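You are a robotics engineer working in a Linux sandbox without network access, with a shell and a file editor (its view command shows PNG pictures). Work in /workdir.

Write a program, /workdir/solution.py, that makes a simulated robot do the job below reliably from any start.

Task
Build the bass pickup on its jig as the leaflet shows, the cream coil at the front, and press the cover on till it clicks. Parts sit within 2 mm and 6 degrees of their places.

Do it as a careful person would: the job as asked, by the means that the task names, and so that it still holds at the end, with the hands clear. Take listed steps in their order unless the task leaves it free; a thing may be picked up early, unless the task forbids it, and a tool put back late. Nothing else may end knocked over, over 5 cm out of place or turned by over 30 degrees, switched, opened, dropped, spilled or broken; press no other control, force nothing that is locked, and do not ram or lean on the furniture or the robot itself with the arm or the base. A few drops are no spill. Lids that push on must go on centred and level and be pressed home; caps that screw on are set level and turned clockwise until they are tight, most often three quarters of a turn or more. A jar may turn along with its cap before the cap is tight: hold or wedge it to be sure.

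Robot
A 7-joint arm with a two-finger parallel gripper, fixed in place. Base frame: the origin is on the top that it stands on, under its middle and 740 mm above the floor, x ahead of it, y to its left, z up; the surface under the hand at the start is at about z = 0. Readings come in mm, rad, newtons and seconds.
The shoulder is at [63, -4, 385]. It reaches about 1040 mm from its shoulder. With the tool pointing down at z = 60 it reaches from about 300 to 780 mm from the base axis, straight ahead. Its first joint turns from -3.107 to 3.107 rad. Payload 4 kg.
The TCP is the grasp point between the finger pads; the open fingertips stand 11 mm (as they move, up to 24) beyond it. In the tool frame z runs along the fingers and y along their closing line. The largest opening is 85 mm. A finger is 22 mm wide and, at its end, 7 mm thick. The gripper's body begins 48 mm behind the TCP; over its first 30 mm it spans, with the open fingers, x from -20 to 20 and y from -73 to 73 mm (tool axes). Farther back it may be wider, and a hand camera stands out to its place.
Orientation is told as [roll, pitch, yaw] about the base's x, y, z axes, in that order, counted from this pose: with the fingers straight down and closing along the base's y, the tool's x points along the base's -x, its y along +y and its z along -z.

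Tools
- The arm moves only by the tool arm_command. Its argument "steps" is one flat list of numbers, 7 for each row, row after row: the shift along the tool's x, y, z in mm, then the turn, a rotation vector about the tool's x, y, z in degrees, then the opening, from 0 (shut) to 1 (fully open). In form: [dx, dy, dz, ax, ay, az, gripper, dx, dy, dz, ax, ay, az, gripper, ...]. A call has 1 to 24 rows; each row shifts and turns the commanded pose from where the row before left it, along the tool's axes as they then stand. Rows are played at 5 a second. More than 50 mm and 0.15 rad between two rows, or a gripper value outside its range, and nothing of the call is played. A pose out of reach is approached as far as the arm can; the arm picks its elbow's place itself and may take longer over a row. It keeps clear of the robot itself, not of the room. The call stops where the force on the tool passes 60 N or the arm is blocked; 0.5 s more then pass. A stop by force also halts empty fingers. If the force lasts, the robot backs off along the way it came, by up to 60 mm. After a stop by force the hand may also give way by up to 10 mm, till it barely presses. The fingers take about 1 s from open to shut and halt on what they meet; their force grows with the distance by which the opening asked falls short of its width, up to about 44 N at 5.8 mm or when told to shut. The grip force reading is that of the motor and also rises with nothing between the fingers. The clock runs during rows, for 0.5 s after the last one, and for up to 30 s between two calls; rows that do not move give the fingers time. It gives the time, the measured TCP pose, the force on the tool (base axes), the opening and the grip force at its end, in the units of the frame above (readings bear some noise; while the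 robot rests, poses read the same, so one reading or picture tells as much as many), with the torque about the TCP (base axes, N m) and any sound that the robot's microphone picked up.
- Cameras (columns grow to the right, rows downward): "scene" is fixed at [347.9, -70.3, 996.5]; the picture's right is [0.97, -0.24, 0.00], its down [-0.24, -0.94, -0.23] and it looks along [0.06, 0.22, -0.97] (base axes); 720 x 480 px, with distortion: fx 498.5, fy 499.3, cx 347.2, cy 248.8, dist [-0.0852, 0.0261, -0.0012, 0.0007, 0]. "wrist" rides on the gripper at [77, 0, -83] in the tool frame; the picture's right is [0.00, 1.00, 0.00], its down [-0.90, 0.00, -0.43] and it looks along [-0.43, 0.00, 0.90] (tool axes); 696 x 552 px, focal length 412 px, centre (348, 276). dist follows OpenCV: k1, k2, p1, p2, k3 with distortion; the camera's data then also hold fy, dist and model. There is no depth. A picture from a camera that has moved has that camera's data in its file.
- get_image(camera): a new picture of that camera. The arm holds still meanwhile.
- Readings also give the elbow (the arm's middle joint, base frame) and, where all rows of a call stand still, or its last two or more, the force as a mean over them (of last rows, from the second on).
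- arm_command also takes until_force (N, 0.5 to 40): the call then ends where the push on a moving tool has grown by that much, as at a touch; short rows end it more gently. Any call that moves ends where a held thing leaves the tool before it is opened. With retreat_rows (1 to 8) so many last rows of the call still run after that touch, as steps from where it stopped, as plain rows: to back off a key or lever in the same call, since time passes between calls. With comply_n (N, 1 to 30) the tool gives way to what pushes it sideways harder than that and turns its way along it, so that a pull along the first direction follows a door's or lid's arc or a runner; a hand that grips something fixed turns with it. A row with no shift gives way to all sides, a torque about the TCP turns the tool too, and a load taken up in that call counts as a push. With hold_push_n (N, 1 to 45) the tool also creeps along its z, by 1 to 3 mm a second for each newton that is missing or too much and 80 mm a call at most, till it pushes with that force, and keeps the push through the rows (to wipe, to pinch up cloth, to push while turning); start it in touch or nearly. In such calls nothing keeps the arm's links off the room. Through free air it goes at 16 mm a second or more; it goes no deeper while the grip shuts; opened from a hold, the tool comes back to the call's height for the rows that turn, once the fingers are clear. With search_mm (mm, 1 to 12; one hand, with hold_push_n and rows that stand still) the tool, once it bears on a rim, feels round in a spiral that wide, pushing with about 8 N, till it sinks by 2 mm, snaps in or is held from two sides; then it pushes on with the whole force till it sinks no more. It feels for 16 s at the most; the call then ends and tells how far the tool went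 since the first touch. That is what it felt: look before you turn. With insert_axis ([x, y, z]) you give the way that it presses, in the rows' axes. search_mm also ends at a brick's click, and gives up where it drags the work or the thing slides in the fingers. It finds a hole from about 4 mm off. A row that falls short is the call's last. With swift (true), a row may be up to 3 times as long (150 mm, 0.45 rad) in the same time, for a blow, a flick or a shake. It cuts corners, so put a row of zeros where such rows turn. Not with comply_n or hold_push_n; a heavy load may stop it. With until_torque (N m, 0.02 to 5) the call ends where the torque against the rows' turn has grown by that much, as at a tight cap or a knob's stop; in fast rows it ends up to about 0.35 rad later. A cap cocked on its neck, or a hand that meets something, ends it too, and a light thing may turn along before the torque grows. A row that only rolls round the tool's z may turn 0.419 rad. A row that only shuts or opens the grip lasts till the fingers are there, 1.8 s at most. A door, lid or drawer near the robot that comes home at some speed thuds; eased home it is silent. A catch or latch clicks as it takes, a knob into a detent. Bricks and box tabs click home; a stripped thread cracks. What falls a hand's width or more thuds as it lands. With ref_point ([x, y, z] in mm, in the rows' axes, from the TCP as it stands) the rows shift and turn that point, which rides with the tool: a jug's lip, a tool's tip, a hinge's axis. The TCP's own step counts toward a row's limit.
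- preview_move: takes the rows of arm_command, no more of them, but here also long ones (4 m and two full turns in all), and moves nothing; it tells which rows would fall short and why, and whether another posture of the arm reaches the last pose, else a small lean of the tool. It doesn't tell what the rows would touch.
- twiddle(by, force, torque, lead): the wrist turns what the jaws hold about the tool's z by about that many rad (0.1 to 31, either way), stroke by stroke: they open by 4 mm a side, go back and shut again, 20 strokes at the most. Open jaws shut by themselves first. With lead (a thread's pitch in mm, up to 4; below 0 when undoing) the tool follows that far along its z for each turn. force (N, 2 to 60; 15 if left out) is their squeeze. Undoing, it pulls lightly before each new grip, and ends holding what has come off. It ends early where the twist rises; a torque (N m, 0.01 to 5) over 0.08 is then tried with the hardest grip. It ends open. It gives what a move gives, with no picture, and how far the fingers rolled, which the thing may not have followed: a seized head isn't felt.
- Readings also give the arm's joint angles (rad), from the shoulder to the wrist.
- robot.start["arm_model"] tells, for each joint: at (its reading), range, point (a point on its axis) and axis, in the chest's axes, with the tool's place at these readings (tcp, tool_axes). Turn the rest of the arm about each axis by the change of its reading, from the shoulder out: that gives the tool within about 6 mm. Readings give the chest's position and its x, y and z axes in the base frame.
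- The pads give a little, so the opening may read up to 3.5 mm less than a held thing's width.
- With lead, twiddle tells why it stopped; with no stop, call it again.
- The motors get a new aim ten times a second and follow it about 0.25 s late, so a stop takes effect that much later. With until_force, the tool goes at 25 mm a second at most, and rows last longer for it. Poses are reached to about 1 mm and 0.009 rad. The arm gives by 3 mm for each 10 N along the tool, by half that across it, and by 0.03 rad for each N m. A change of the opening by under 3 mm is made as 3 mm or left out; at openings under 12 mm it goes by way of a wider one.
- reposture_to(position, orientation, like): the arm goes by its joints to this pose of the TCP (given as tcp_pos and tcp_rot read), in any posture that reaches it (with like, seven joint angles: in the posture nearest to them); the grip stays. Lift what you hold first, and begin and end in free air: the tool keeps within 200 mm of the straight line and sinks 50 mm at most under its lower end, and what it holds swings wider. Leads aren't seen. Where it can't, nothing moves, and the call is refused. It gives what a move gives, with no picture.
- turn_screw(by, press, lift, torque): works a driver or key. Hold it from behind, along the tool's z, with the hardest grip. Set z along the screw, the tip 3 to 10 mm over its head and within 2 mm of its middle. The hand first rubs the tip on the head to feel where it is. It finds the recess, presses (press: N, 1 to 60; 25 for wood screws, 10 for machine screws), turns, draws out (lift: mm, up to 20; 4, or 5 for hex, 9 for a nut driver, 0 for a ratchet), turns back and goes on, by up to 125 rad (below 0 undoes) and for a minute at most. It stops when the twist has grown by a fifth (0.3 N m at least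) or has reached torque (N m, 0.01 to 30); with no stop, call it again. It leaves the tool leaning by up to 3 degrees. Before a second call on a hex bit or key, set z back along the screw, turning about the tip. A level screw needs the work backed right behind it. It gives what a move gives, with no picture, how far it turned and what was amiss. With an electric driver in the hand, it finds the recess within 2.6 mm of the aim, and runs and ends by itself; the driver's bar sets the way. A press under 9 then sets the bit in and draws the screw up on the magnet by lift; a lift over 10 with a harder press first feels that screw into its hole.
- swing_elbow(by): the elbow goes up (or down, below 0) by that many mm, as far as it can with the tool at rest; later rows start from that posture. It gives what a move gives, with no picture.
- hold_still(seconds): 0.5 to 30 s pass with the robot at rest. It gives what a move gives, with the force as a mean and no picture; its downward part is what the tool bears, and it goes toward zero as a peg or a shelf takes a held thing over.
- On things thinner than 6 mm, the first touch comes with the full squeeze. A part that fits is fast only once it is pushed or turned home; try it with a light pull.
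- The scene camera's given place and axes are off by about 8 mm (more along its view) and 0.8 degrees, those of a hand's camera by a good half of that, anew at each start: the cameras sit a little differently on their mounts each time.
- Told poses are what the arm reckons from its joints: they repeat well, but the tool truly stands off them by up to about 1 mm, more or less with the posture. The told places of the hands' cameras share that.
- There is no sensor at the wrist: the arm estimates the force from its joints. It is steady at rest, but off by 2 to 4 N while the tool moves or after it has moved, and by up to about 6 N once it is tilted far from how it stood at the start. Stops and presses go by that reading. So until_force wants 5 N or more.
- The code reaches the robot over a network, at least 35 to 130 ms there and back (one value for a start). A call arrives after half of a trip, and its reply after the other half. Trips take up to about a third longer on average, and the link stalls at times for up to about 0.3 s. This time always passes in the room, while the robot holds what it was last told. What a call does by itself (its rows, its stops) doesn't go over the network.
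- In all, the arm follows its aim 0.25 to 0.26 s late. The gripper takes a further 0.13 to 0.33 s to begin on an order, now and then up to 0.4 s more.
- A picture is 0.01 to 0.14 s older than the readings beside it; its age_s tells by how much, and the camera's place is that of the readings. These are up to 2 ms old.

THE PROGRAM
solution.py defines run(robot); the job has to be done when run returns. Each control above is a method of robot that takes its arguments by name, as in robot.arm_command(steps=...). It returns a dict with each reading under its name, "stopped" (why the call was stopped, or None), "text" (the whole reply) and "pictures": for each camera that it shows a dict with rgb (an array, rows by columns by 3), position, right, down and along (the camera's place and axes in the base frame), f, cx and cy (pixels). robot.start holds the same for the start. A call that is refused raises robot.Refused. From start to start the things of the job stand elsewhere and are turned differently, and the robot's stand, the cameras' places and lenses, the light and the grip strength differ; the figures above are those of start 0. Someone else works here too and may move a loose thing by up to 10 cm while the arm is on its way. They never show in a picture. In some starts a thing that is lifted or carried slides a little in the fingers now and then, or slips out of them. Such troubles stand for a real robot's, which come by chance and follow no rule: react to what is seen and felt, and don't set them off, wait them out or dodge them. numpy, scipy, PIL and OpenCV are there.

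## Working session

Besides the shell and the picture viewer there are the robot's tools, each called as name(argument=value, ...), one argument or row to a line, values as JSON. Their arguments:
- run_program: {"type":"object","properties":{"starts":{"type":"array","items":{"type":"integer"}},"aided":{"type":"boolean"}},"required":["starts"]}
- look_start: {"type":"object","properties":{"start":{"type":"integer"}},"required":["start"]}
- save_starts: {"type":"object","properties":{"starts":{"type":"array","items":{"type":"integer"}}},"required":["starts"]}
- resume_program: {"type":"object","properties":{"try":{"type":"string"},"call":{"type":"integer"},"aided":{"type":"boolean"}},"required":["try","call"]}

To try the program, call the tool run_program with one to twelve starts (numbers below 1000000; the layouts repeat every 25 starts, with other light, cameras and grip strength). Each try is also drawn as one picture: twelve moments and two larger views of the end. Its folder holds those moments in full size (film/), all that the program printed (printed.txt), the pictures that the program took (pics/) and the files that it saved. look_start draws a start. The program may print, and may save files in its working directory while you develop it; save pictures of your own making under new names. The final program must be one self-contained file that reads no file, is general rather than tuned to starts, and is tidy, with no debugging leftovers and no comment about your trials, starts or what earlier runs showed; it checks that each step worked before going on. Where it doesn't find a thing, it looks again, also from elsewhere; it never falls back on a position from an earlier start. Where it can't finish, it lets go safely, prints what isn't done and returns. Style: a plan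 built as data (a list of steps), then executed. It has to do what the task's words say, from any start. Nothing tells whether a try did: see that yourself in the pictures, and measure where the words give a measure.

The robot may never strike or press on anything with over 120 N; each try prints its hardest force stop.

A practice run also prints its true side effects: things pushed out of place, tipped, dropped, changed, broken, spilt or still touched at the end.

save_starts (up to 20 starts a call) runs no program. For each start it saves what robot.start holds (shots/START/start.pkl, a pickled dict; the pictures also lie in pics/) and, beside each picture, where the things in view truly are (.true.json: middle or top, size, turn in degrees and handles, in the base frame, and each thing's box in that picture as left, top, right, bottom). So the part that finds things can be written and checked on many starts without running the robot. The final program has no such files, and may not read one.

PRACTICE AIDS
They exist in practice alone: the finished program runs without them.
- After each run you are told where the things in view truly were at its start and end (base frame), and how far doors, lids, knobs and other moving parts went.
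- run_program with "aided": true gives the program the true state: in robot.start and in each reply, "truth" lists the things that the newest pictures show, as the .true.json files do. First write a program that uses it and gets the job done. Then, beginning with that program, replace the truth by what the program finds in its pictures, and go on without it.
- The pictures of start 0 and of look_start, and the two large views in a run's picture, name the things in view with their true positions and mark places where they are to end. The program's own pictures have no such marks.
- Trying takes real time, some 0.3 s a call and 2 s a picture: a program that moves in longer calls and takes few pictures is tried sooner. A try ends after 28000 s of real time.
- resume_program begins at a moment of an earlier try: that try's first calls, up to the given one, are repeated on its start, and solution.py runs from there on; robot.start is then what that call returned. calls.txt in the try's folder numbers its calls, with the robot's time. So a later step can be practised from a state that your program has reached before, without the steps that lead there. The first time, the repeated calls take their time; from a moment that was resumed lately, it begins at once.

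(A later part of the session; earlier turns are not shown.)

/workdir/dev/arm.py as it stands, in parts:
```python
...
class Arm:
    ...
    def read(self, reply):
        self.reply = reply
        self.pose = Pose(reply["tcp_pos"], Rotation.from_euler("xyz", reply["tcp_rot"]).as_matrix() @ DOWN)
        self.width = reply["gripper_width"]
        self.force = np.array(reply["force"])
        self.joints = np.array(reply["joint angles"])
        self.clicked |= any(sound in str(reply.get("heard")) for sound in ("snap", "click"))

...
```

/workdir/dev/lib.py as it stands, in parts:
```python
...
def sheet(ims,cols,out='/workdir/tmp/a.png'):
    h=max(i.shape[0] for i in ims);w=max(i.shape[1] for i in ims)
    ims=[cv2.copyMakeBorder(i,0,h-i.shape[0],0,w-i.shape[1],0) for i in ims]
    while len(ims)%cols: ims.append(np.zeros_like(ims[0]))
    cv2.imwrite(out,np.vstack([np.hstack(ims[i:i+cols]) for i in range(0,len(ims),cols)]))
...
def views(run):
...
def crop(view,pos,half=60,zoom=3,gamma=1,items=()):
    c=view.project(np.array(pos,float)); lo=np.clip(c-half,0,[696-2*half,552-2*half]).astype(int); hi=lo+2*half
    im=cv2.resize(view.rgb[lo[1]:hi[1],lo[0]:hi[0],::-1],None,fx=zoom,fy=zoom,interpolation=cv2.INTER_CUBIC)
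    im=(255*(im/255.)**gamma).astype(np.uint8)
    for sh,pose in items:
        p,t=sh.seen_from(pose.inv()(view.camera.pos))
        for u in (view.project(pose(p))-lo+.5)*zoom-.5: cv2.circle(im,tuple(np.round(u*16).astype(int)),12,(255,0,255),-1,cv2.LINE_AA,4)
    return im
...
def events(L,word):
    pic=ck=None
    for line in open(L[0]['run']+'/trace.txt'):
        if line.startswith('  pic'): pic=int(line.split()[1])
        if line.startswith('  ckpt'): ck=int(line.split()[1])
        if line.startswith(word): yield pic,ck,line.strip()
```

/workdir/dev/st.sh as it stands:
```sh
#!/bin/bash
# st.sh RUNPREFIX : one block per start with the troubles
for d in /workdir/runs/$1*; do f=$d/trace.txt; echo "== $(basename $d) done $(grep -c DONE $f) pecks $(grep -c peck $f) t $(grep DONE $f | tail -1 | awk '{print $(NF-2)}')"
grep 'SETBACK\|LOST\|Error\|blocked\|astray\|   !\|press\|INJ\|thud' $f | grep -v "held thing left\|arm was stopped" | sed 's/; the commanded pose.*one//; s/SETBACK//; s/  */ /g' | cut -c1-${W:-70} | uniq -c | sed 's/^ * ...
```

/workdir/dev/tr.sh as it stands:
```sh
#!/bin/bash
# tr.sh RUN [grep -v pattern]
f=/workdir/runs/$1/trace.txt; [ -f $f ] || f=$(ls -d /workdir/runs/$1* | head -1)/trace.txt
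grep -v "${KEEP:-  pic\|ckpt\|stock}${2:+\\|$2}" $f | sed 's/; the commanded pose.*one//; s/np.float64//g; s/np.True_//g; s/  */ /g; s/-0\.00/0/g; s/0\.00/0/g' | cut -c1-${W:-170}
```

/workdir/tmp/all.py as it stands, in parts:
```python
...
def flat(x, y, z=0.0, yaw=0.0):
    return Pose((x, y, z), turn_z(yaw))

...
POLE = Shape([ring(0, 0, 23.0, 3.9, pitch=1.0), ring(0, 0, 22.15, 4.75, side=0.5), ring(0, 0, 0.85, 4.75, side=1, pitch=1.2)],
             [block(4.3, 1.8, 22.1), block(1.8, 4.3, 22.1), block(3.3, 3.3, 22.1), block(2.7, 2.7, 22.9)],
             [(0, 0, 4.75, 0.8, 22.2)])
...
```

run_program(
  starts=[1,5,11,15,16,17,18,19,20,21,22,23],
  aided=true,
)

```text
start 1: the program ran to its end; ended at 494 s after 251 calls; force stops 0; side effects: none; picture: runs/022_start1/film.png
truly, at the start (base frame, mm): pickup base plate middle [741.0, -537.0, 20.0], turned -64.0 degrees; ceramic bar middle [569.0, -55.0, 14.0], turned -59.0 degrees; maple spacer middle [540.0, -73.0, 14.0], turned -59.0 degrees; cream coil middle [825.0, -323.0, 6.0], turned -18.0 degrees; maple spacer middle [598.0, -38.0, 14.0], turned -59.0 degrees; black coil middle [745.0, -252.0, 6.0], turned -64.0 degrees; pole piece middle [626.0, -144.0, 12.0], turned -81.0 degrees; pole piece middle [416.0, -265.0, 12.0], turned 110.0 degrees; pole piece middle [460.0, -284.0, 12.0], turned 24.0 degrees; pole piece middle [647.0, -179.0, 12.0], turned -70.0 degrees; pole piece middle [657.0, -224.0, 12.0], turned 115.0 degrees; pole piece middle [538.0, 35.0, 12.0], turned 72.0 degrees; pole piece middle [492.0, -115.0, 12.0], turned -65.0 degrees; pole piece middle [363.0, -131.0, 12.0], turned -11.0 degrees; pickup cover middle [749.0, -380.0, 12.0], turned -57.0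 degrees; slotted block middle [569.0, -55.0, 6.0], turned -59.0 degrees
truly, at the end (base frame, mm): pickup base plate middle [602.0, -276.0, 36.0], turned -45.0 degrees; ceramic bar middle [602.0, -276.0, 34.0], turned -45.0 degrees; cream coil middle [593.0, -284.0, 45.0], turned -45.0 degrees; black coil middle [610.0, -267.0, 45.0], turned -45.0 degrees; pole piece middle [600.0, -291.0, 41.0], turned -88.0 degrees; pole piece middle [590.0, -247.0, 41.0], turned 123.0 degrees; pole piece middle [613.0, -304.0, 41.0], turned 43.0 degrees; pole piece middle [586.0, -277.0, 41.0], turned -76.0 degrees; pole piece middle [573.0, -264.0, 41.0], turned 124.0 degrees; pole piece middle [630.0, -287.0, 41.0], turned 60.0 degrees; pole piece middle [603.0, -261.0, 41.0], turned -71.0 degrees; pole piece middle [616.0, -274.0, 41.0], turned -9.0 degrees; pickup cover middle [602.0, -276.0, 41.0], turned -45.0 degrees; pole block middle [455.0, -173.0, 8.0], turned -45.0 degrees; slotted block middle [568.0, -56.0, 6.0], turned -59.0 degrees; plate block middle [689.0, -473.0, 8.0], turned -31.0 degrees
The pickup is built.

start 5: the program ran to its end; ended at 486 s after 239 calls; force stops 0; side effects: none; picture: runs/022_start5/film.png
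truly, at the start (base frame, mm): pickup base plate middle [118.0, -673.0, 10.0], turned 59.0 degrees; ceramic bar middle [137.0, -480.0, 5.0], turned 71.0 degrees; maple spacer middle [293.0, -239.0, 14.0], turned -90.0 degrees; cream coil middle [358.0, -590.0, 6.0], turned -109.0 degrees; maple spacer middle [361.0, -239.0, 14.0], turned -90.0 degrees; black coil middle [341.0, -362.0, 6.0], turned 73.0 degrees; pole piece middle [40.0, -411.0, 12.0], turned 6.0 degrees; pole piece middle [250.0, -317.0, 12.0], turned 175.0 degrees; pole piece middle [26.0, -314.0, 12.0], turned -37.0 degrees; pole piece middle [157.0, -370.0, 12.0], turned 119.0 degrees; pole piece middle [62.0, -551.0, 12.0], turned 171.0 degrees; pole piece middle [251.0, -533.0, 12.0], turned -177.0 degrees; pole piece middle [104.0, -288.0, 12.0], turned -159.0 degrees; pole piece middle [430.0, -255.0, 12.0], turned 180.0 degrees; pickup cover middle [283.0, -611.0, 12.0], turned -98.0 degrees; slotted block middle [327.0, -239.0, 6.0], turned -90.0 degrees
truly, at the end (base frame, mm): pickup base plate middle [230.0, -420.0, 36.0], turned 90.0 degrees; ceramic bar middle [230.0, -420.0, 34.0], turned 90.0 degrees; cream coil middle [218.0, -419.0, 45.0], turned -90.0 degrees; black coil middle [242.0, -419.0, 45.0], turned 90.0 degrees; pole piece middle [242.0, -391.0, 41.0], turned 43.0 degrees; pole piece middle [218.0, -410.0, 41.0], turned 171.0 degrees; pole piece middle [242.0, -429.0, 41.0], turned -9.0 degrees; pole piece middle [218.0, -391.0, 41.0], turned 126.0 degrees; pole piece middle [242.0, -410.0, 41.0], turned -165.0 degrees; pole piece middle [218.0, -429.0, 41.0], turned -162.0 degrees; pole piece middle [219.0, -448.0, 41.0], turned -140.0 degrees; pole piece middle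 [242.0, -448.0, 41.0], turned 129.0 degrees; pickup cover middle [230.0, -420.0, 41.0], turned -90.0 degrees; pole block middle [200.0, -244.0, 8.0], turned -90.0 degrees; plate block middle [184.0, -612.0, 8.0], turned -78.0 degrees; slotted block middle [327.0, -239.0, 6.0], turned -90.0 degrees
The pickup is built.

start 11: the program ran to its end; ended at 510 s after 263 calls; force stops 0; side effects: none; picture: runs/022_start11/film.png
truly, at the start (base frame, mm): pickup base plate middle [621.0, -529.0, 18.0], turned -117.0 degrees; ceramic bar middle [659.0, -133.0, 5.0], turned -128.0 degrees; maple spacer middle [519.0, -115.0, 14.0], turned -45.0 degrees; cream coil middle [857.0, -285.0, 6.0], turned -59.0 degrees; maple spacer middle [567.0, -66.0, 14.0], turned -45.0 degrees; black coil middle [734.0, -189.0, 6.0], turned -166.0 degrees; pole piece middle [684.0, -70.0, 12.0], turned 110.0 degrees; pole piece middle [514.0, -397.0, 12.0], turned -31.0 degrees; pole piece middle [426.0, -359.0, 12.0], turned -108.0 degrees; pole piece middle [471.0, -115.0, 12.0], turned 126.0 degrees; pole piece middle [618.0, -31.0, 12.0], turned -73.0 degrees; pole piece middle [499.0, -337.0, 12.0], turned -21.0 degrees; pole piece middle [469.0, -272.0, 12.0], turned 145.0 degrees; pole piece middle [337.0, -215.0, 12.0], turned 9.0 degrees; pickup cover middle [753.0, -430.0, 12.0], turned -48.0 degrees; pole block middle [455.0, -173.0, 8.0], turned -45.0 degrees
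truly, at the end (base frame, mm): pickup base plate middle [602.0, -276.0, 36.0], turned -45.0 degrees; ceramic bar middle [602.0, -276.0, 34.0], turned 135.0 degrees; cream coil middle [593.0, -284.0, 45.0], turned -45.0 degrees; black coil middle [609.0, -268.0, 45.0], turned 135.0 degrees; pole piece middle [603.0, -261.0, 41.0], turned 101.0 degrees; pole piece middle [600.0, -291.0, 41.0], turned -6.0 degrees; pole piece middle [613.0, -304.0, 41.0], turned -79.0 degrees; pole piece middle [590.0, -248.0, 41.0], turned 64.0 degrees; pole piece middle [616.0, -274.0, 41.0], turned -98.0 degrees; pole piece middle [573.0, -264.0, 41.0], turned -6.0 degrees; pole piece middle [587.0, -278.0, 41.0], turned 149.0 degrees; pole piece middle [630.0, -288.0, 41.0], turned 36.0 degrees; pickup cover middle [602.0, -276.0, 41.0], turned -45.0 degrees; pole block middle [455.0, -173.0, 8.0], turned -45.0 degrees; slotted block middle [542.0, -91.0, 6.0], turned -45.0 degrees; plate block middle [676.0, -481.0, 8.0], turned -67.0 degrees
The pickup is built.

start 15: the program ran to its end; ended at 497 s after 251 calls; force stops 0; side effects: none; picture: runs/022_start15/film.png
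truly, at the start (base frame, mm): pickup base plate middle [477.0, -260.0, 21.0], turned 39.0 degrees; ceramic bar middle [646.0, -123.0, 5.0], turned -43.0 degrees; maple spacer middle [519.0, -109.0, 14.0], turned -41.0 degrees; cream coil middle [785.0, -277.0, 6.0], turned -55.0 degrees; maple spacer middle [564.0, -58.0, 14.0], turned -41.0 degrees; black coil middle [692.0, -222.0, 6.0], turned 130.0 degrees; pole piece middle [284.0, -285.0, 12.0], turned 159.0 degrees; pole piece middle [668.0, -258.0, 12.0], turned 98.0 degrees; pole piece middle [422.0, -340.0, 12.0], turned -7.0 degrees; pole piece middle [494.0, 35.0, 12.0], turned -127.0 degrees; pole piece middle [719.0, -506.0, 12.0], turned 127.0 degrees; pole piece middle [581.0, -379.0, 12.0], turned 78.0 degrees; pole piece middle [371.0, -306.0, 12.0], turned -42.0 degrees; pole piece middle [734.0, -199.0, 12.0], turned -64.0 degrees; pickup cover middle [760.0, -374.0, 12.0], turned -49.0 degrees; leaflet middle [434.0, 278.0, 133.0], turned -45.0 degrees
truly, at the end (base frame, mm): pickup base plate middle [601.0, -276.0, 36.0], turned -45.0 degrees; ceramic bar middle [602.0, -276.0, 34.0], turned -45.0 degrees; cream coil middle [593.0, -284.0, 45.0], turned -45.0 degrees; black coil middle [609.0, -268.0, 45.0], turned 135.0 degrees; pole piece middle [616.0, -274.0, 41.0], turned -158.0 degrees; pole piece middle [573.0, -264.0, 41.0], turned 35.0 degrees; pole piece middle [613.0, -305.0, 41.0], turned 12.0 degrees; pole piece middle [630.0, -288.0, 41.0], turned -139.0 degrees; pole piece middle [603.0, -261.0, 41.0], turned 158.0 degrees; pole piece middle [586.0, -278.0, 41.0], turned 108.0 degrees; pole piece middle [589.0, -248.0, 41.0], turned -19.0 degrees; pole piece middle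 [600.0, -291.0, 41.0], turned -56.0 degrees; pickup cover middle [601.0, -276.0, 41.0], turned -45.0 degrees; pole block middle [455.0, -172.0, 8.0], turned -45.0 degrees; slotted block middle [542.0, -84.0, 6.0], turned -41.0 degrees; plate block middle [689.0, -435.0, 8.0], turned -45.0 degrees
The pickup is built.

start 16: the program ran to its end; ended at 529 s after 261 calls; force stops 0; side effects: none; picture: runs/022_start16/film.png
truly, at the start (base frame, mm): pickup base plate middle [523.0, -327.0, 16.0], turned 159.0 degrees; ceramic bar middle [769.0, -247.0, 5.0], turned 151.0 degrees; maple spacer middle [491.0, -119.0, 14.0], turned -43.0 degrees; cream coil middle [841.0, -328.0, 6.0], turned -169.0 degrees; maple spacer middle [537.0, -69.0, 14.0], turned -43.0 degrees; black coil middle [657.0, -202.0, 6.0], turned 87.0 degrees; pole piece middle [494.0, 30.0, 12.0], turned -22.0 degrees; pole piece middle [718.0, -270.0, 12.0], turned -94.0 degrees; pole piece middle [515.0, 1.0, 12.0], turned 143.0 degrees; pole piece middle [567.0, -167.0, 12.0], turned -27.0 degrees; pole piece middle [446.0, -400.0, 12.0], turned 27.0 degrees; pole piece middle [413.0, -247.0, 12.0], turned -31.0 degrees; pole piece middle [624.0, -128.0, 12.0], turned -108.0 degrees; pole piece middle [616.0, -37.0, 12.0], turned 8.0 degrees; pickup cover middle [737.0, -376.0, 12.0], turned -62.0 degrees; pole block middle [455.0, -173.0, 8.0], turned -45.0 degrees
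truly, at the end (base frame, mm): pickup base plate middle [601.0, -276.0, 36.0], turned 135.0 degrees; ceramic bar middle [602.0, -276.0, 34.0], turned 135.0 degrees; cream coil middle [593.0, -284.0, 45.0], turned 135.0 degrees; black coil middle [609.0, -267.0, 45.0], turned 135.0 degrees; pole piece middle [630.0, -288.0, 41.0], turned -37.0 degrees; pole piece middle [587.0, -278.0, 41.0], turned -99.0 degrees; pole piece middle [616.0, -274.0, 41.0], turned 133.0 degrees; pole piece middle [573.0, -264.0, 41.0], turned -11.0 degrees; pole piece middle [589.0, -248.0, 41.0], turned 66.0 degrees; pole piece middle [613.0, -304.0, 41.0], turned -14.0 degrees; pole piece middle [600.0, -291.0, 41.0], turned -118.0 degrees; pole piece middle [603.0, -261.0, 41.0], turned -2.0 degrees; pickup cover middle [601.0, -276.0, 41.0], turned -45.0 degrees; pole block middle [455.0, -173.0, 8.0], turned -45.0 degrees; slotted block middle [514.0, -94.0, 6.0], turned -43.0 degrees; plate block middle [689.0, -435.0, 8.0], turned -45.0 degrees
The pickup is built.

start 17: the program ran to its end; ended at 607 s after 324 calls; force stops 0; side effects: none; picture: runs/022_start17/film.png
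truly, at the start (base frame, mm): pickup base plate middle [620.0, -435.0, 10.0], turned -34.0 degrees; ceramic bar middle [626.0, -129.0, 5.0], turned -150.0 degrees; maple spacer middle [519.0, -115.0, 14.0], turned -45.0 degrees; cream coil middle [769.0, -292.0, 6.0], turned 147.0 degrees; maple spacer middle [567.0, -66.0, 14.0], turned -45.0 degrees; black coil middle [677.0, -171.0, 6.0], turned -171.0 degrees; pole piece middle [507.0, -348.0, 12.0], turned -50.0 degrees; pole piece middle [360.0, -301.0, 12.0], turned 44.0 degrees; pole piece middle [443.0, -264.0, 12.0], turned 165.0 degrees; pole piece middle [533.0, 13.0, 12.0], turned -79.0 degrees; pole piece middle [469.0, -283.0, 12.0], turned -150.0 degrees; pole piece middle [352.0, -253.0, 12.0], turned 160.0 degrees; pole piece middle [554.0, -101.0, 21.0], turned 140.0 degrees; pole piece middle [467.0, -338.0, 12.0], turned -52.0 degrees; pickup cover middle [769.0, -396.0, 12.0], turned -46.0 degrees; leaflet middle [434.0, 278.0, 133.0], turned -45.0 degrees
truly, at the end (base frame, mm): pickup base plate middle [602.0, -276.0, 36.0], turned -45.0 degrees; ceramic bar middle [602.0, -275.0, 34.0], turned 135.0 degrees; cream coil middle [593.0, -284.0, 45.0], turned 135.0 degrees; black coil middle [610.0, -268.0, 45.0], turned 135.0 degrees; pole piece middle [573.0, -264.0, 41.0], turned -26.0 degrees; pole piece middle [603.0, -261.0, 41.0], turned 84.0 degrees; pole piece middle [613.0, -304.0, 41.0], turned 171.0 degrees; pole piece middle [630.0, -288.0, 41.0], turned -96.0 degrees; pole piece middle [586.0, -277.0, 41.0], turned -145.0 degrees; pole piece middle [616.0, -274.0, 41.0], turned 174.0 degrees; pole piece middle [590.0, -247.0, 41.0], turned 126.0 degrees; pole piece middle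 [600.0, -291.0, 41.0], turned -27.0 degrees; pickup cover middle [602.0, -276.0, 41.0], turned -45.0 degrees; pole block middle [455.0, -173.0, 8.0], turned -45.0 degrees; slotted block middle [543.0, -90.0, 6.0], turned -45.0 degrees; plate block middle [711.0, -449.0, 8.0], turned -54.0 degrees
The pickup is built.

start 18: the program ran to its end; ended at 484 s after 244 calls; force stops 0; side effects: none; picture: runs/022_start18/film.png
truly, at the start (base frame, mm): pickup base plate middle [689.0, -494.0, 21.0], turned 162.0 degrees; ceramic bar middle [594.0, -173.0, 5.0], turned 155.0 degrees; maple spacer middle [513.0, -118.0, 14.0], turned -44.0 degrees; cream coil middle [787.0, -294.0, 6.0], turned -31.0 degrees; maple spacer middle [561.0, -69.0, 14.0], turned -44.0 degrees; black coil middle [687.0, -228.0, 6.0], turned -42.0 degrees; pole piece middle [676.0, -162.0, 12.0], turned 19.0 degrees; pole piece middle [373.0, -193.0, 12.0], turned 34.0 degrees; pole piece middle [682.0, -249.0, 12.0], turned 83.0 degrees; pole piece middle [713.0, -154.0, 12.0], turned -11.0 degrees; pole piece middle [728.0, -207.0, 12.0], turned 175.0 degrees; pole piece middle [606.0, -432.0, 12.0], turned 117.0 degrees; pole piece middle [436.0, -322.0, 12.0], turned -158.0 degrees; pole piece middle [658.0, -95.0, 12.0], turned -116.0 degrees; pickup cover middle [727.0, -356.0, 12.0], turned -44.0 degrees; thumb screw middle [323.0, -104.0, 20.0], turned -45.0 degrees
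truly, at the end (base frame, mm): pickup base plate middle [601.0, -276.0, 36.0], turned 135.0 degrees; ceramic bar middle [601.0, -276.0, 34.0], turned 135.0 degrees; cream coil middle [592.0, -284.0, 45.0], turned -45.0 degrees; maple spacer middle [616.0, -261.0, 34.0], turned -45.0 degrees; black coil middle [609.0, -267.0, 45.0], turned -45.0 degrees; pole piece middle [586.0, -277.0, 41.0], turned 21.0 degrees; pole piece middle [629.0, -288.0, 41.0], turned 36.0 degrees; pole piece middle [572.0, -264.0, 41.0], turned 79.0 degrees; pole piece middle [589.0, -247.0, 41.0], turned -18.0 degrees; pole piece middle [599.0, -291.0, 41.0], turned 172.0 degrees; pole piece middle [613.0, -304.0, 41.0], turned 143.0 degrees; pole piece middle [602.0, -261.0, 41.0], turned -145.0 degrees; pole piece middle [616.0, -274.0, 41.0], turned -122.0 degrees; pickup cover middle [601.0, -276.0, 41.0], turned -45.0 degrees; pole block middle [455.0, -173.0, 8.0], turned -45.0 degrees; slotted block middle [537.0, -94.0, 6.0], turned -45.0 degrees
The pickup is built.

start 19: the program ran to its end; ended at 541 s after 274 calls; force stops 0; side effects: none; picture: runs/022_start19/film.png
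truly, at the start (base frame, mm): pickup base plate middle [855.0, -357.0, 20.0], turned 111.0 degrees; ceramic bar middle [426.0, -311.0, 5.0], turned -179.0 degrees; maple spacer middle [511.0, -118.0, 14.0], turned -44.0 degrees; cream coil middle [839.0, -310.0, 6.0], turned -65.0 degrees; maple spacer middle [559.0, -70.0, 14.0], turned -44.0 degrees; black coil middle [734.0, -253.0, 6.0], turned -55.0 degrees; pole piece middle [730.0, -174.0, 12.0], turned -44.0 degrees; pole piece middle [483.0, -344.0, 12.0], turned 166.0 degrees; pole piece middle [704.0, -139.0, 12.0], turned 103.0 degrees; pole piece middle [690.0, -190.0, 12.0], turned 64.0 degrees; pole piece middle [358.0, -263.0, 12.0], turned 40.0 degrees; pole piece middle [626.0, -151.0, 12.0], turned -28.0 degrees; pole piece middle [520.0, -365.0, 12.0], turned 163.0 degrees; pole piece middle [650.0, -187.0, 12.0], turned -102.0 degrees; pickup cover middle [745.0, -394.0, 12.0], turned -53.0 degrees
truly, at the end (base frame, mm): pickup base plate middle [602.0, -276.0, 36.0], turned 135.0 degrees; ceramic bar middle [602.0, -276.0, 34.0], turned 135.0 degrees; cream coil middle [593.0, -284.0, 45.0], turned -45.0 degrees; black coil middle [610.0, -267.0, 45.0], turned -45.0 degrees; pole piece middle [603.0, -261.0, 41.0], turned -53.0 degrees; pole piece middle [589.0, -247.0, 41.0], turned -162.0 degrees; pole piece middle [616.0, -274.0, 41.0], turned 99.0 degrees; pole piece middle [600.0, -291.0, 41.0], turned 60.0 degrees; pole piece middle [630.0, -288.0, 41.0], turned 59.0 degrees; pole piece middle [613.0, -304.0, 41.0], turned -21.0 degrees; pole piece middle [587.0, -277.0, 41.0], turned -170.0 degrees; pole piece middle [573.0, -264.0, 41.0], turned -90.0 degrees; pickup cover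 middle [602.0, -276.0, 41.0], turned -45.0 degrees; pole block middle [455.0, -173.0, 8.0], turned -45.0 degrees; slotted block middle [535.0, -94.0, 6.0], turned -45.0 degrees; plate block middle [689.0, -435.0, 8.0], turned -45.0 degrees
The pickup is built.

start 20: the program ran to its end; ended at 783 s after 421 calls; force stops 0; side effects: none; picture: runs/022_start20/film.png
truly, at the start (base frame, mm): pickup base plate middle [87.0, -468.0, 10.0], turned -102.0 degrees; ceramic bar middle [352.0, -431.0, 5.0], turned 168.0 degrees; maple spacer middle [264.0, -327.0, 14.0], turned -92.0 degrees; cream coil middle [396.0, -708.0, 6.0], turned -114.0 degrees; maple spacer middle [332.0, -330.0, 14.0], turned -92.0 degrees; black coil middle [319.0, -579.0, 6.0], turned 92.0 degrees; pole piece middle [19.0, -283.0, 12.0], turned 166.0 degrees; pole piece middle [388.0, -314.0, 12.0], turned 78.0 degrees; pole piece middle [393.0, -514.0, 12.0], turned -158.0 degrees; pole piece middle [96.0, -338.0, 12.0], turned -121.0 degrees; pole piece middle [471.0, -318.0, 12.0], turned -42.0 degrees; pole piece middle [304.0, -623.0, 12.0], turned 65.0 degrees; pole piece middle [390.0, -555.0, 12.0], turned 57.0 degrees; pole piece middle [63.0, -657.0, 12.0], turned 177.0 degrees; pickup cover middle [305.0, -728.0, 12.0], turned -88.0 degrees; pole block middle [200.0, -344.0, 8.0], turned -90.0 degrees
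truly, at the end (base frame, mm): pickup base plate middle [230.0, -520.0, 36.0], turned -90.0 degrees; ceramic bar middle [231.0, -521.0, 34.0], turned 90.0 degrees; cream coil middle [219.0, -520.0, 45.0], turned -90.0 degrees; maple spacer middle [251.0, -521.0, 34.0], turned -90.0 degrees; black coil middle [242.0, -520.0, 45.0], turned 90.0 degrees; pole piece middle [242.0, -530.0, 41.0], turned -162.0 degrees; pole piece middle [242.0, -511.0, 41.0], turned 67.0 degrees; pole piece middle [218.0, -511.0, 41.0], turned -163.0 degrees; pole piece middle [242.0, -492.0, 41.0], turned -88.0 degrees; pole piece middle [242.0, -549.0, 41.0], turned -22.0 degrees; pole piece middle [219.0, -492.0, 41.0], turned 62.0 degrees; pole piece middle [219.0, -530.0, 41.0], turned 78.0 degrees; pole piece middle [219.0, -549.0, 41.0], turned -157.0 degrees; pickup cover middle [230.0, -520.0, 41.0], turned -90.0 degrees; pole block middle [200.0, -344.0, 8.0], turned -90.0 degrees; slotted block middle [298.0, -328.0, 6.0], turned -92.0 degrees
The pickup is built.

start 21: the program ran to its end; ended at 561 s after 296 calls; force stops 0; side effects: none; picture: runs/022_start21/film.png
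truly, at the start (base frame, mm): pickup base plate middle [344.0, 501.0, 21.0], turned 20.0 degrees; ceramic bar middle [133.0, 641.0, 5.0], turned -166.0 degrees; maple spacer middle [-23.0, 382.0, 14.0], turned 46.0 degrees; cream coil middle [248.0, 667.0, 6.0], turned 140.0 degrees; maple spacer middle [-72.0, 429.0, 14.0], turned 46.0 degrees; black coil middle [45.0, 516.0, 6.0], turned 58.0 degrees; pole piece middle [222.0, 380.0, 12.0], turned 132.0 degrees; pole piece middle [191.0, 266.0, 12.0], turned 92.0 degrees; pole piece middle [24.0, 444.0, 12.0], turned 132.0 degrees; pole piece middle [45.0, 580.0, 12.0], turned 75.0 degrees; pole piece middle [185.0, 402.0, 12.0], turned -61.0 degrees; pole piece middle [85.0, 225.0, 12.0], turned -100.0 degrees; pole piece middle [225.0, 326.0, 12.0], turned -94.0 degrees; pole piece middle [-17.0, 338.0, 12.0], turned 33.0 degrees; pickup cover middle [191.0, 588.0, 12.0], turned -145.0 degrees; slotted block middle [-47.0, 406.0, 6.0], turned 46.0 degrees
truly, at the end (base frame, mm): pickup base plate middle [134.0, 460.0, 36.0], turned 45.0 degrees; ceramic bar middle [135.0, 460.0, 34.0], turned -135.0 degrees; maple spacer middle [150.0, 445.0, 34.0], turned 45.0 degrees; cream coil middle [143.0, 451.0, 45.0], turned 45.0 degrees; black coil middle [126.0, 468.0, 45.0], turned 44.0 degrees; pole piece middle [149.0, 458.0, 41.0], turned 127.0 degrees; pole piece middle [133.0, 475.0, 41.0], turned 111.0 degrees; pole piece middle [136.0, 445.0, 41.0], turned 82.0 degrees; pole piece middle [163.0, 471.0, 41.0], turned 61.0 degrees; pole piece middle [123.0, 431.0, 41.0], turned -56.0 degrees; pole piece middle [146.0, 488.0, 41.0], turned -113.0 degrees; pole piece middle [106.0, 448.0, 41.0], turned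 -83.0 degrees; pole piece middle [119.0, 462.0, 41.0], turned -31.0 degrees; pickup cover middle [134.0, 460.0, 41.0], turned -135.0 degrees; plate block middle [299.0, 523.0, 8.0], turned 10.0 degrees; pole block middle [31.0, 314.0, 8.0], turned 45.0 degrees
The pickup is built.

start 22: the program ran to its end; ended at 539 s after 273 calls; force stops 0; side effects: none; picture: runs/022_start22/film.png
truly, at the start (base frame, mm): pickup base plate middle [535.0, -421.0, 10.0], turned -121.0 degrees; ceramic bar middle [542.0, -120.0, 14.0], turned -45.0 degrees; maple spacer middle [518.0, -144.0, 14.0], turned -45.0 degrees; cream coil middle [849.0, -313.0, 6.0], turned -38.0 degrees; maple spacer middle [567.0, -97.0, 14.0], turned -45.0 degrees; black coil middle [684.0, -221.0, 6.0], turned -42.0 degrees; pole piece middle [495.0, -312.0, 12.0], turned 61.0 degrees; pole piece middle [665.0, -105.0, 12.0], turned 30.0 degrees; pole piece middle [600.0, -50.0, 12.0], turned -19.0 degrees; pole piece middle [654.0, -157.0, 12.0], turned 76.0 degrees; pole piece middle [713.0, -151.0, 12.0], turned 176.0 degrees; pole piece middle [731.0, -320.0, 12.0], turned -132.0 degrees; pole piece middle [604.0, -197.0, 12.0], turned -118.0 degrees; pole piece middle [734.0, -271.0, 12.0], turned -146.0 degrees; pickup cover middle [792.0, -368.0, 12.0], turned 165.0 degrees; leaflet middle [434.0, 278.0, 133.0], turned -45.0 degrees
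truly, at the end (base frame, mm): pickup base plate middle [602.0, -276.0, 36.0], turned -45.0 degrees; ceramic bar middle [602.0, -276.0, 34.0], turned -45.0 degrees; cream coil middle [593.0, -284.0, 45.0], turned -45.0 degrees; black coil middle [610.0, -267.0, 45.0], turned -45.0 degrees; pole piece middle [586.0, -277.0, 41.0], turned 86.0 degrees; pole piece middle [616.0, -274.0, 41.0], turned 11.0 degrees; pole piece middle [630.0, -288.0, 41.0], turned -30.0 degrees; pole piece middle [600.0, -291.0, 41.0], turned 56.0 degrees; pole piece middle [603.0, -261.0, 41.0], turned -179.0 degrees; pole piece middle [589.0, -247.0, 41.0], turned -117.0 degrees; pole piece middle [573.0, -264.0, 41.0], turned -121.0 degrees; pole piece middle [613.0, -304.0, 41.0], turned -136.0 degrees; pickup cover middle [602.0, -276.0, 41.0], turned 135.0 degrees; slotted block middle [542.0, -120.0, 6.0], turned -46.0 degrees; pole block middle [455.0, -173.0, 8.0], turned -45.0 degrees; plate block middle [689.0, -435.0, 8.0], turned -45.0 degrees
The pickup is built.

start 23: the program ran to its end; ended at 510 s after 259 calls; force stops 0; side effects: none; picture: runs/022_start23/film.png
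truly, at the start (base frame, mm): pickup base plate middle [537.0, -421.0, 10.0], turned -38.0 degrees; ceramic bar middle [483.0, -335.0, 5.0], turned -149.0 degrees; maple spacer middle [519.0, -115.0, 14.0], turned -45.0 degrees; cream coil middle [805.0, -314.0, 6.0], turned 101.0 degrees; maple spacer middle [567.0, -66.0, 14.0], turned -45.0 degrees; black coil middle [659.0, -148.0, 6.0], turned -52.0 degrees; pole piece middle [572.0, 22.0, 12.0], turned 105.0 degrees; pole piece middle [688.0, -211.0, 12.0], turned 49.0 degrees; pole piece middle [449.0, -255.0, 12.0], turned 105.0 degrees; pole piece middle [761.0, -265.0, 12.0], turned -148.0 degrees; pole piece middle [452.0, -85.0, 12.0], turned -60.0 degrees; pole piece middle [400.0, -335.0, 12.0], turned -152.0 degrees; pole piece middle [432.0, -327.0, 12.0], turned 165.0 degrees; pole piece middle [478.0, -467.0, 12.0], turned 126.0 degrees; pickup cover middle [770.0, -400.0, 12.0], turned -59.0 degrees; slotted block middle [543.0, -91.0, 6.0], turned -45.0 degrees
truly, at the end (base frame, mm): pickup base plate middle [602.0, -276.0, 36.0], turned -45.0 degrees; ceramic bar middle [602.0, -276.0, 34.0], turned 135.0 degrees; cream coil middle [593.0, -284.0, 45.0], turned 135.0 degrees; black coil middle [609.0, -268.0, 45.0], turned -45.0 degrees; pole piece middle [630.0, -288.0, 41.0], turned 80.0 degrees; pole piece middle [573.0, -264.0, 41.0], turned 57.0 degrees; pole piece middle [587.0, -277.0, 41.0], turned 132.0 degrees; pole piece middle [600.0, -291.0, 41.0], turned -136.0 degrees; pole piece middle [616.0, -274.0, 41.0], turned -78.0 degrees; pole piece middle [589.0, -248.0, 41.0], turned -121.0 degrees; pole piece middle [613.0, -304.0, 41.0], turned -166.0 degrees; pole piece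 middle [603.0, -261.0, 41.0], turned 154.0 degrees; pickup cover middle [602.0, -276.0, 41.0], turned -45.0 degrees; pole block middle [455.0, -173.0, 8.0], turned -45.0 degrees; slotted block middle [542.0, -91.0, 6.0], turned -45.0 degrees; plate block middle [689.0, -435.0, 8.0], turned -45.0 degrees
The pickup is built.
```

```bash
cd /workdir && cp solution.py tmp/sol_022.py && N=20 dev/st.sh 022
```

```text
== 022_start1 done 15 pecks 12 t 493.2

== 022_start11 done 15 pecks 12 t 509.1
the bar is not where it was;
== 022_start15 done 15 pecks 12 t 496.2

== 022_start16 done 15 pecks 12 t 526.9
the black coil is not where it was;
== 022_start17 done 15 pecks 12 t 605.6
the lying pole piece is not where it was;2  the fingers missed the lying pole piece;3  no way to grasp the lying pole piece;
== 022_start18 done 15 pecks 13 t 482.9

== 022_start19 done 15 pecks 12 t 539.4
LOST cream coil [ 491.3 -421.6 80.9];
== 022_start20 done 15 pecks 12 t 781.3
blocked by pole piece;the fingers missed the pole piece;blocked by pole piece;the fingers missed the pole piece;5  no pole piece is in sight;no way to grasp the lying pole piece;
== 022_start21 done 15 pecks 13 t 560.0
the lying pole piece is not where it was;
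== 022_start22 done 15 pecks 13 t 537.6
LOST pole piece [ 495.3 -312. 95.1];
== 022_start23 done 15 pecks 12 t 508.3
no way to grasp the lying pole piece;
== 022_start5 done 15 pecks 12 t 484.6
```

```bash
cd /workdir && for s in 17 20; do echo "=== $s"; KEEP='ckpt\|  base\|  held\|seated\|peck\|tucked\|shut\|push' W=150 dev/tr.sh 022_start$s | grep -v '^ pic' | grep -v 'stock \(base\|cover\|slotted\|pole block\|plate block\|tray\|cream\|black\|bar\|spacer\)' | grep -v 'take \(base\|bar\|spacer\|cream\|black\|cover\)\|again \(base\|bar\|spacer\|cream\|black\|cover\)' | cut -c1-150 | head -100; done
```

```text
=== 17
jig (601.79 -276.19 -0.45 | 0.04 -0.14 -44.99) 0.7854998032139768 mount (3.56 -2.58 -2.25 | 0.27 0.44 -0.05) leaflet (-8.95 214.36 0.34 | -0.04 0.14 -
leaflet (-508.75 228.43 1.54 | -0.04 0.14 -1.61)
 stock pole piece 0.80 (361.22 -301.30 -0.53 | 0 0.01 -44.99)
 stock pole piece 0.75 (352.40 -253.27 -0.55 | 0 0.01 -44.99)
 stock pole piece 0.75 (507.94 -348.10 -0.57 | -0.01 0 -44.99)
 stock pole piece 0.73 (467.97 -338.27 -0.25 | 0 0 -44.99)
 stock pole piece 0.70 (469.54 -282.90 -0.44 | 0 0 -44.99)
 stock pole piece 0.70 (443.48 -264.58 -0.63 | 0 0 -44.99)
 stock pole piece 0.64 (555.05 -100.85 8.56 | 0 0 -44.99)
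 stock lying pole piece 0.65 (693.73 -63.28 -0.02 | 0 0 134.05)
DONE base plate onto the jig's pins 107.8 call 53
DONE ceramic bar into the middle channel 137.0 call 66
DONE spacer into the front channel 166.5 call 79
DONE spacer into the back channel 196.1 call 92
DONE cream coil onto the front posts 222.9 call 105
DONE black coil onto the back posts 247.7 call 118
again pole piece [((0.77), '(508.01 -348.23 -0.57 | 0 0 0)', )]
take pole piece tool (508.01 -348.23 36.91 | 0 0 140) held (0 0 37.49 | 180 0 180) 9.5 22 True
DONE pole piece into hole 1 of the cream coil 273.2 call 131
again pole piece [((0.79), '(469.49 -283.25 -0.44 | 0 0.01 0)', ), ((0.38), '(477.42 -289.77 -0.45 | 0 0 0)', )]
take pole piece tool (469.49 -283.24 37.04 | 0.01 0 150) held (0 0 37.49 | 180 0 180) 9.5 22 True
DONE pole piece into hole 2 of the cream coil 298.5 call 144
again pole piece [((0.81), '(468.11 -338.79 -0.25 | 0 0 0)', ), ((0.43), '(476.13 -345.40 -0.25 | 0 0 0)', )]
take pole piece tool (468.11 -338.79 37.24 | 0 0 140) held (0 0 37.49 | 180 0 180) 9.5 22 True
DONE pole piece into hole 3 of the cream coil 324.0 call 157
again pole piece [((0.79), '(443.10 -264.54 -0.63 | 0 0 0)', ), ((0.39), '(451.11 -271.21 -0.63 | 0 0 0)', )]
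take pole piece tool (443.10 -264.54 36.85 | 0 0 150) held (0 0 37.49 | 180 0 180) 9.5 22 True
DONE pole piece into hole 4 of the cream coil 349.8 call 170
again pole piece [((0.72), '(555.02 -100.40 8.56 | 0 0 0)', )]
take pole piece tool (555.02 -100.39 46.05 | 0 0 170) held (0 0 37.49 | 180 0 180) 9.5 22 True
DONE pole piece into hole 1 of the black coil 374.7 call 183
again lying pole piece []
SETBACK the lying pole piece is not where it was
 stock pole piece 0.80 (361.22 -301.30 -0.53 | 0 0.01 -44.99)
 stock pole piece 0.75 (352.40 -253.27 -0.55 | 0 0.01 -44.99)
 stock lying pole piece 0.45 (729.42 -54.76 -0.20 | 0 0 -47.46)
again pole piece [((0.82), '(360.79 -301.62 -0.53 | 0 0 0)', ), ((0.4), '(367.86 -309.43 -0.53 | 0 0 0)', )]
take pole piece tool (360.79 -301.62 36.96 | 0 0 130) held (0 0 37.49 | 180 0 180) 9.5 22 True
DONE pole piece into hole 2 of the black coil 416.6 call 207
again pole piece [((0.81), '(351.86 -253.39 -0.55 | 0 -0.01 0)', ), ((0.41), '(358.99 -261.07 -0.55 | 0 0 0)', )]
take pole piece tool (351.85 -253.39 36.94 | -0.01 0 140) held (0 0 37.49 | 180 0 180) 9.5 22 True
DONE pole piece into hole 3 of the black coil 443.0 call 220
again lying pole piece [((0.62), '(728.57 -52.98 -0.20 | 0 0 135.10)', )]
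take lying pole piece tool (728.57 -52.98 24.79 | 0 0 135.10) held (0 0 24.99 | 180 0 0) 9.5 22 False
 miss (-7.13 -0.45 41.00 | -0.57 -0.12 -0.57) 21.6
SETBACK the fingers missed the lying pole piece
again lying pole piece [((0.62), '(721.96 -47.53 -0.20 | 0 0 135.19)', )]
take lying pole piece tool (721.96 -47.53 24.79 | 0 0 135.19) held (0 0 24.99 | 180 0 0) 9.5 22 False
 miss (-0.72 -4.62 33.60 | 0 -0.52 0.03) 22.3
SETBACK the fingers missed the lying pole piece
 stock lying pole piece 0.47 (855.31 -109.13 -0.15 | 0 0 -46.04)
SETBACK no way to grasp the lying pole piece
 stock lying pole piece 0.49 (922.35 -195.67 0.01 | 0 0 -45.82)
SETBACK no way to grasp the lying pole piece
 stock lying pole piece 0.44 (972.26 -297.93 0.43 | 0 0 135.18)
SETBACK no way to grasp the lying pole piece
 stock pole piece 0.70 (533.59 13.08 -0.72 | -0.01 0.01 -44.99)
again pole piece [((0.73), '(533.34 13.11 -0.71 | 0 0 0)', )]
take pole piece tool (533.34 13.11 36.77 | 0 0 -180) held (0 0 37.49 | 180 0 0) 9.5 22 True
DONE pole piece into hole 4 of the black coil 573.3 call 304
 heard 322 snap
DONE cover on till it clicks 605.6 call 323
=== 20
jig (230.16 -519.48 -0.61 | 0 -0.08 -89.92) 0.8071888475198955 mount (1.84 3.96 1.58 | -0.32 0.17 -0.34) leaflet (16.35 226.91 0.59 | 0 0.08 -1.99) 02
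leaflet (31.34 226.39 0.56 | 0 0.08 -1.99)
 stock pole piece 0.72 (19.10 -283.05 -0.67 | -0.01 0.01 -89.92)
 stock pole piece 0.72 (63.57 -656.56 -0.69 | 0 0 -89.92)
 stock pole piece 0.69 (96.19 -337.31 -0.68 | -0.01 0.01 -89.92)
 stock pole piece 0.68 (389.86 -555.31 -0.83 | 0 0.01 -89.92)
 stock pole piece 0.68 (387.28 -313.72 -0.58 | 0 0 -89.92)
 stock pole piece 0.64 (392.67 -513.78 -1.35 | -0.01 0 -89.92)
 stock pole piece 0.63 (304.27 -622.94 -0.76 | 0 0 -89.92)
 stock pole piece 0.42 (382.15 -733.54 9.02 | 0 0 -89.92)
DONE base plate onto the jig's pins 108.9 call 53
DONE ceramic bar into the middle channel 137.8 call 66
DONE spacer into the front channel 168.2 call 79
DONE spacer into the back channel 198.8 call 92
blocked by pole piece
again pole piece [((0.75), '(385.08 -737.02 9.03 | 0 0 0)', )]
take pole piece tool (384.14 -734.42 48.62 | 0 16.00 110) held (-8.25 0 38.82 | -180 16.00 -180) 9.5 22 True
 miss (-0.42 0.03 -0.03 | -0.09 0.19 -0.10) 0.0
SETBACK the fingers missed the pole piece
blocked by pole piece
again pole piece [((0.69), '(385.71 -737.40 9.03 | 0 0 0)', ), ((0.22), '(394.52 -729.59 9.03 | 0 0 0)', np.False_)]
take pole piece tool (384.33 -735.01 48.62 | 0 16.00 120) held (-8.25 0 38.82 | 180 16.00 180) 9.5 22 True
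 miss (0.31 -0.58 0.59 | -0.02 0.13 -0.13) 0.0
SETBACK the fingers missed the pole piece
 stock pole piece 0.72 (19.10 -283.05 -0.67 | -0.01 0.01 -89.92)
 stock pole piece 0.72 (63.57 -656.56 -0.69 | 0 0 -89.92)
 stock pole piece 0.69 (96.19 -337.31 -0.68 | -0.01 0.01 -89.92)
 stock pole piece 0.68 (389.86 -555.31 -0.83 | 0 0.01 -89.92)
 stock pole piece 0.68 (387.28 -313.72 -0.58 | 0 0 -89.92)
 stock pole piece 0.64 (392.67 -513.78 -1.35 | -0.01 0 -89.92)
 stock pole piece 0.72 (304.29 -623.60 -0.09 | 0 0 -89.92)
DONE cream coil onto the front posts 265.6 call 127
DONE black coil onto the back posts 291.6 call 140
again pole piece [((0.7), '(304.19 -623.32 -0.09 | 0 0 0)', )]
take pole piece tool (304.19 -623.32 37.40 | 0 0 110) held (0 0 37.49 | 180 0 180) 9.5 22 True
DONE pole piece into hole 1 of the cream coil 317.5 call 153
again pole piece [((0.75), '(392.32 -513.62 -1.35 | 0.01 0 0)', ), ((0.41), '(397.72 -522.81 -1.35 | 0 0 0)', )]
take pole piece tool (392.32 -513.63 36.14 | 0 -0.01 120) held (0 0 37.49 | 180 0 180) 9.5 22 True
DONE pole piece into hole 2 of the cream coil 342.2 call 166
again pole piece [((0.76), '(389.47 -554.98 -0.83 | 0 0 0)', )]
take pole piece tool (389.47 -554.98 36.66 | 0 0 120) held (0 0 37.49 | 180 0 180) 9.5 22 True
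DONE pole piece into hole 3 of the cream coil 367.7 call 179
again pole piece [((0.76), '(63.48 -656.44 -0.68 | 0 0 0)', )]
take pole piece tool (63.48 -656.44 36.80 | 0 0 90) held (0 0 37.49 | 180 0 180) 9.5 22 True
DONE pole piece into hole 4 of the cream coil 393.3 call 192
again pole piece [((0.77), '(96.39 -337.26 -0.67 | 0 0 0)', ), ((0.38), '(97.58 -347.83 -0.68 | 0 0 0)', )]
take pole piece tool (96.39 -337.26 36.81 | 0 0 100) held (0 0 37.49 | 180 0 180) 9.5 22 True
DONE pole piece into hole 1 of the black coil 419.8 call 205
again pole piece [((0.78), '(387.67 -313.46 -0.58 | 0 0.01 0)', )]
take pole piece tool (387.67 -313.46 36.91 | 0 -0.01 140) held (0 0 37.49 | 180 0 180) 9.5 22 True
DONE pole piece into hole 2 of the black coil 444.4 call 218
again pole piece [((0.77), '(19.08 -282.64 -0.67 | 0.01 0 0)', ), ((0.47), '(16.24 -292.13 -0.67 | 0 0 0)', )]
take pole piece tool (19.08 -282.65 36.82 | 0 -0.01 80) held (0 0 37.49 | 180 0 180) 9.5 22 True
DONE pole piece into hole 3 of the black coil 471.5 call 231
SETBACK no pole piece is in sight
SETBACK no pole piece is in sight
SETBACK no pole piece is in sight
SETBACK no pole piece is in sight
SETBACK no pole piece is in sight
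 stock lying pole piece 0.54 (459.99 -363.70 0.08 | 0 0 -91.23)
SETBACK no way to grasp the lying pole piece
 stock pole piece 0.73 (471.08 -317.45 -1.01 | 0 0 -89.92)
again pole piece [((0.73), '(471.13 -317.35 -1.00 | 0 0 0)', )]
take pole piece tool (471.13 -317.35 36.48 | 0 0 110) held (0 0 37.49 | 180 0 180) 9.5 22 True
DONE pole piece into hole 4 of the black coil 749.9 call 402
 heard 419 snap
DONE cover on till it clicks 781.3 call 420
```

```bash
cd /workdir && cat > tmp/l1.py <<'E'
exec(open('/workdir/dev/lib.py').read())
V,L=views('022_start20')
ims=[]
for pic,ck,line in events(L,'again pole piece'):
    print(pic,line[:80])
    if len(ims)<2:
        ims.append(crop(V[pic],(385,-737,20),70,3,items=[(POLE,flat(385.08,-737.02,9.03))]))
V2,L2=views('022_start17')
ims+= [cv2.resize(V2[k].rgb[...,::-1],(530,420)) for k in (1,)]
ims+= [cv2.resize(V[k].rgb[...,::-1],(530,420)) for k in (1,)]
sheet(ims,2)
E
python tmp/l1.py
```

```text
31 again pole piece [(np.float64(0.75), '(385.08 -737.02 9.03 | 0.00 0.00 0.00)', n
32 again pole piece [(np.float64(0.69), '(385.71 -737.40 9.03 | 0.00 0.00 0.00)', n
43 again pole piece [(np.float64(0.7), '(304.19 -623.32 -0.09 | -0.00 0.00 -0.00)',
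46 again pole piece [(np.float64(0.75), '(392.32 -513.62 -1.35 | 0.01 0.00 0.00)', 
49 again pole piece [(np.float64(0.76), '(389.47 -554.98 -0.83 | 0.00 0.00 -0.00)',
52 again pole piece [(np.float64(0.76), '(63.48 -656.44 -0.68 | 0.00 0.00 0.00)', n
55 again pole piece [(np.float64(0.77), '(96.39 -337.26 -0.67 | 0.00 0.00 -0.00)', 
58 again pole piece [(np.float64(0.78), '(387.67 -313.46 -0.58 | 0.00 0.01 0.00)', 
61 again pole piece [(np.float64(0.77), '(19.08 -282.64 -0.67 | 0.01 -0.00 -0.00)',
140 again pole piece [(np.float64(0.73), '(471.13 -317.35 -1.00 | 0.00 0.00 0.00)', 
```

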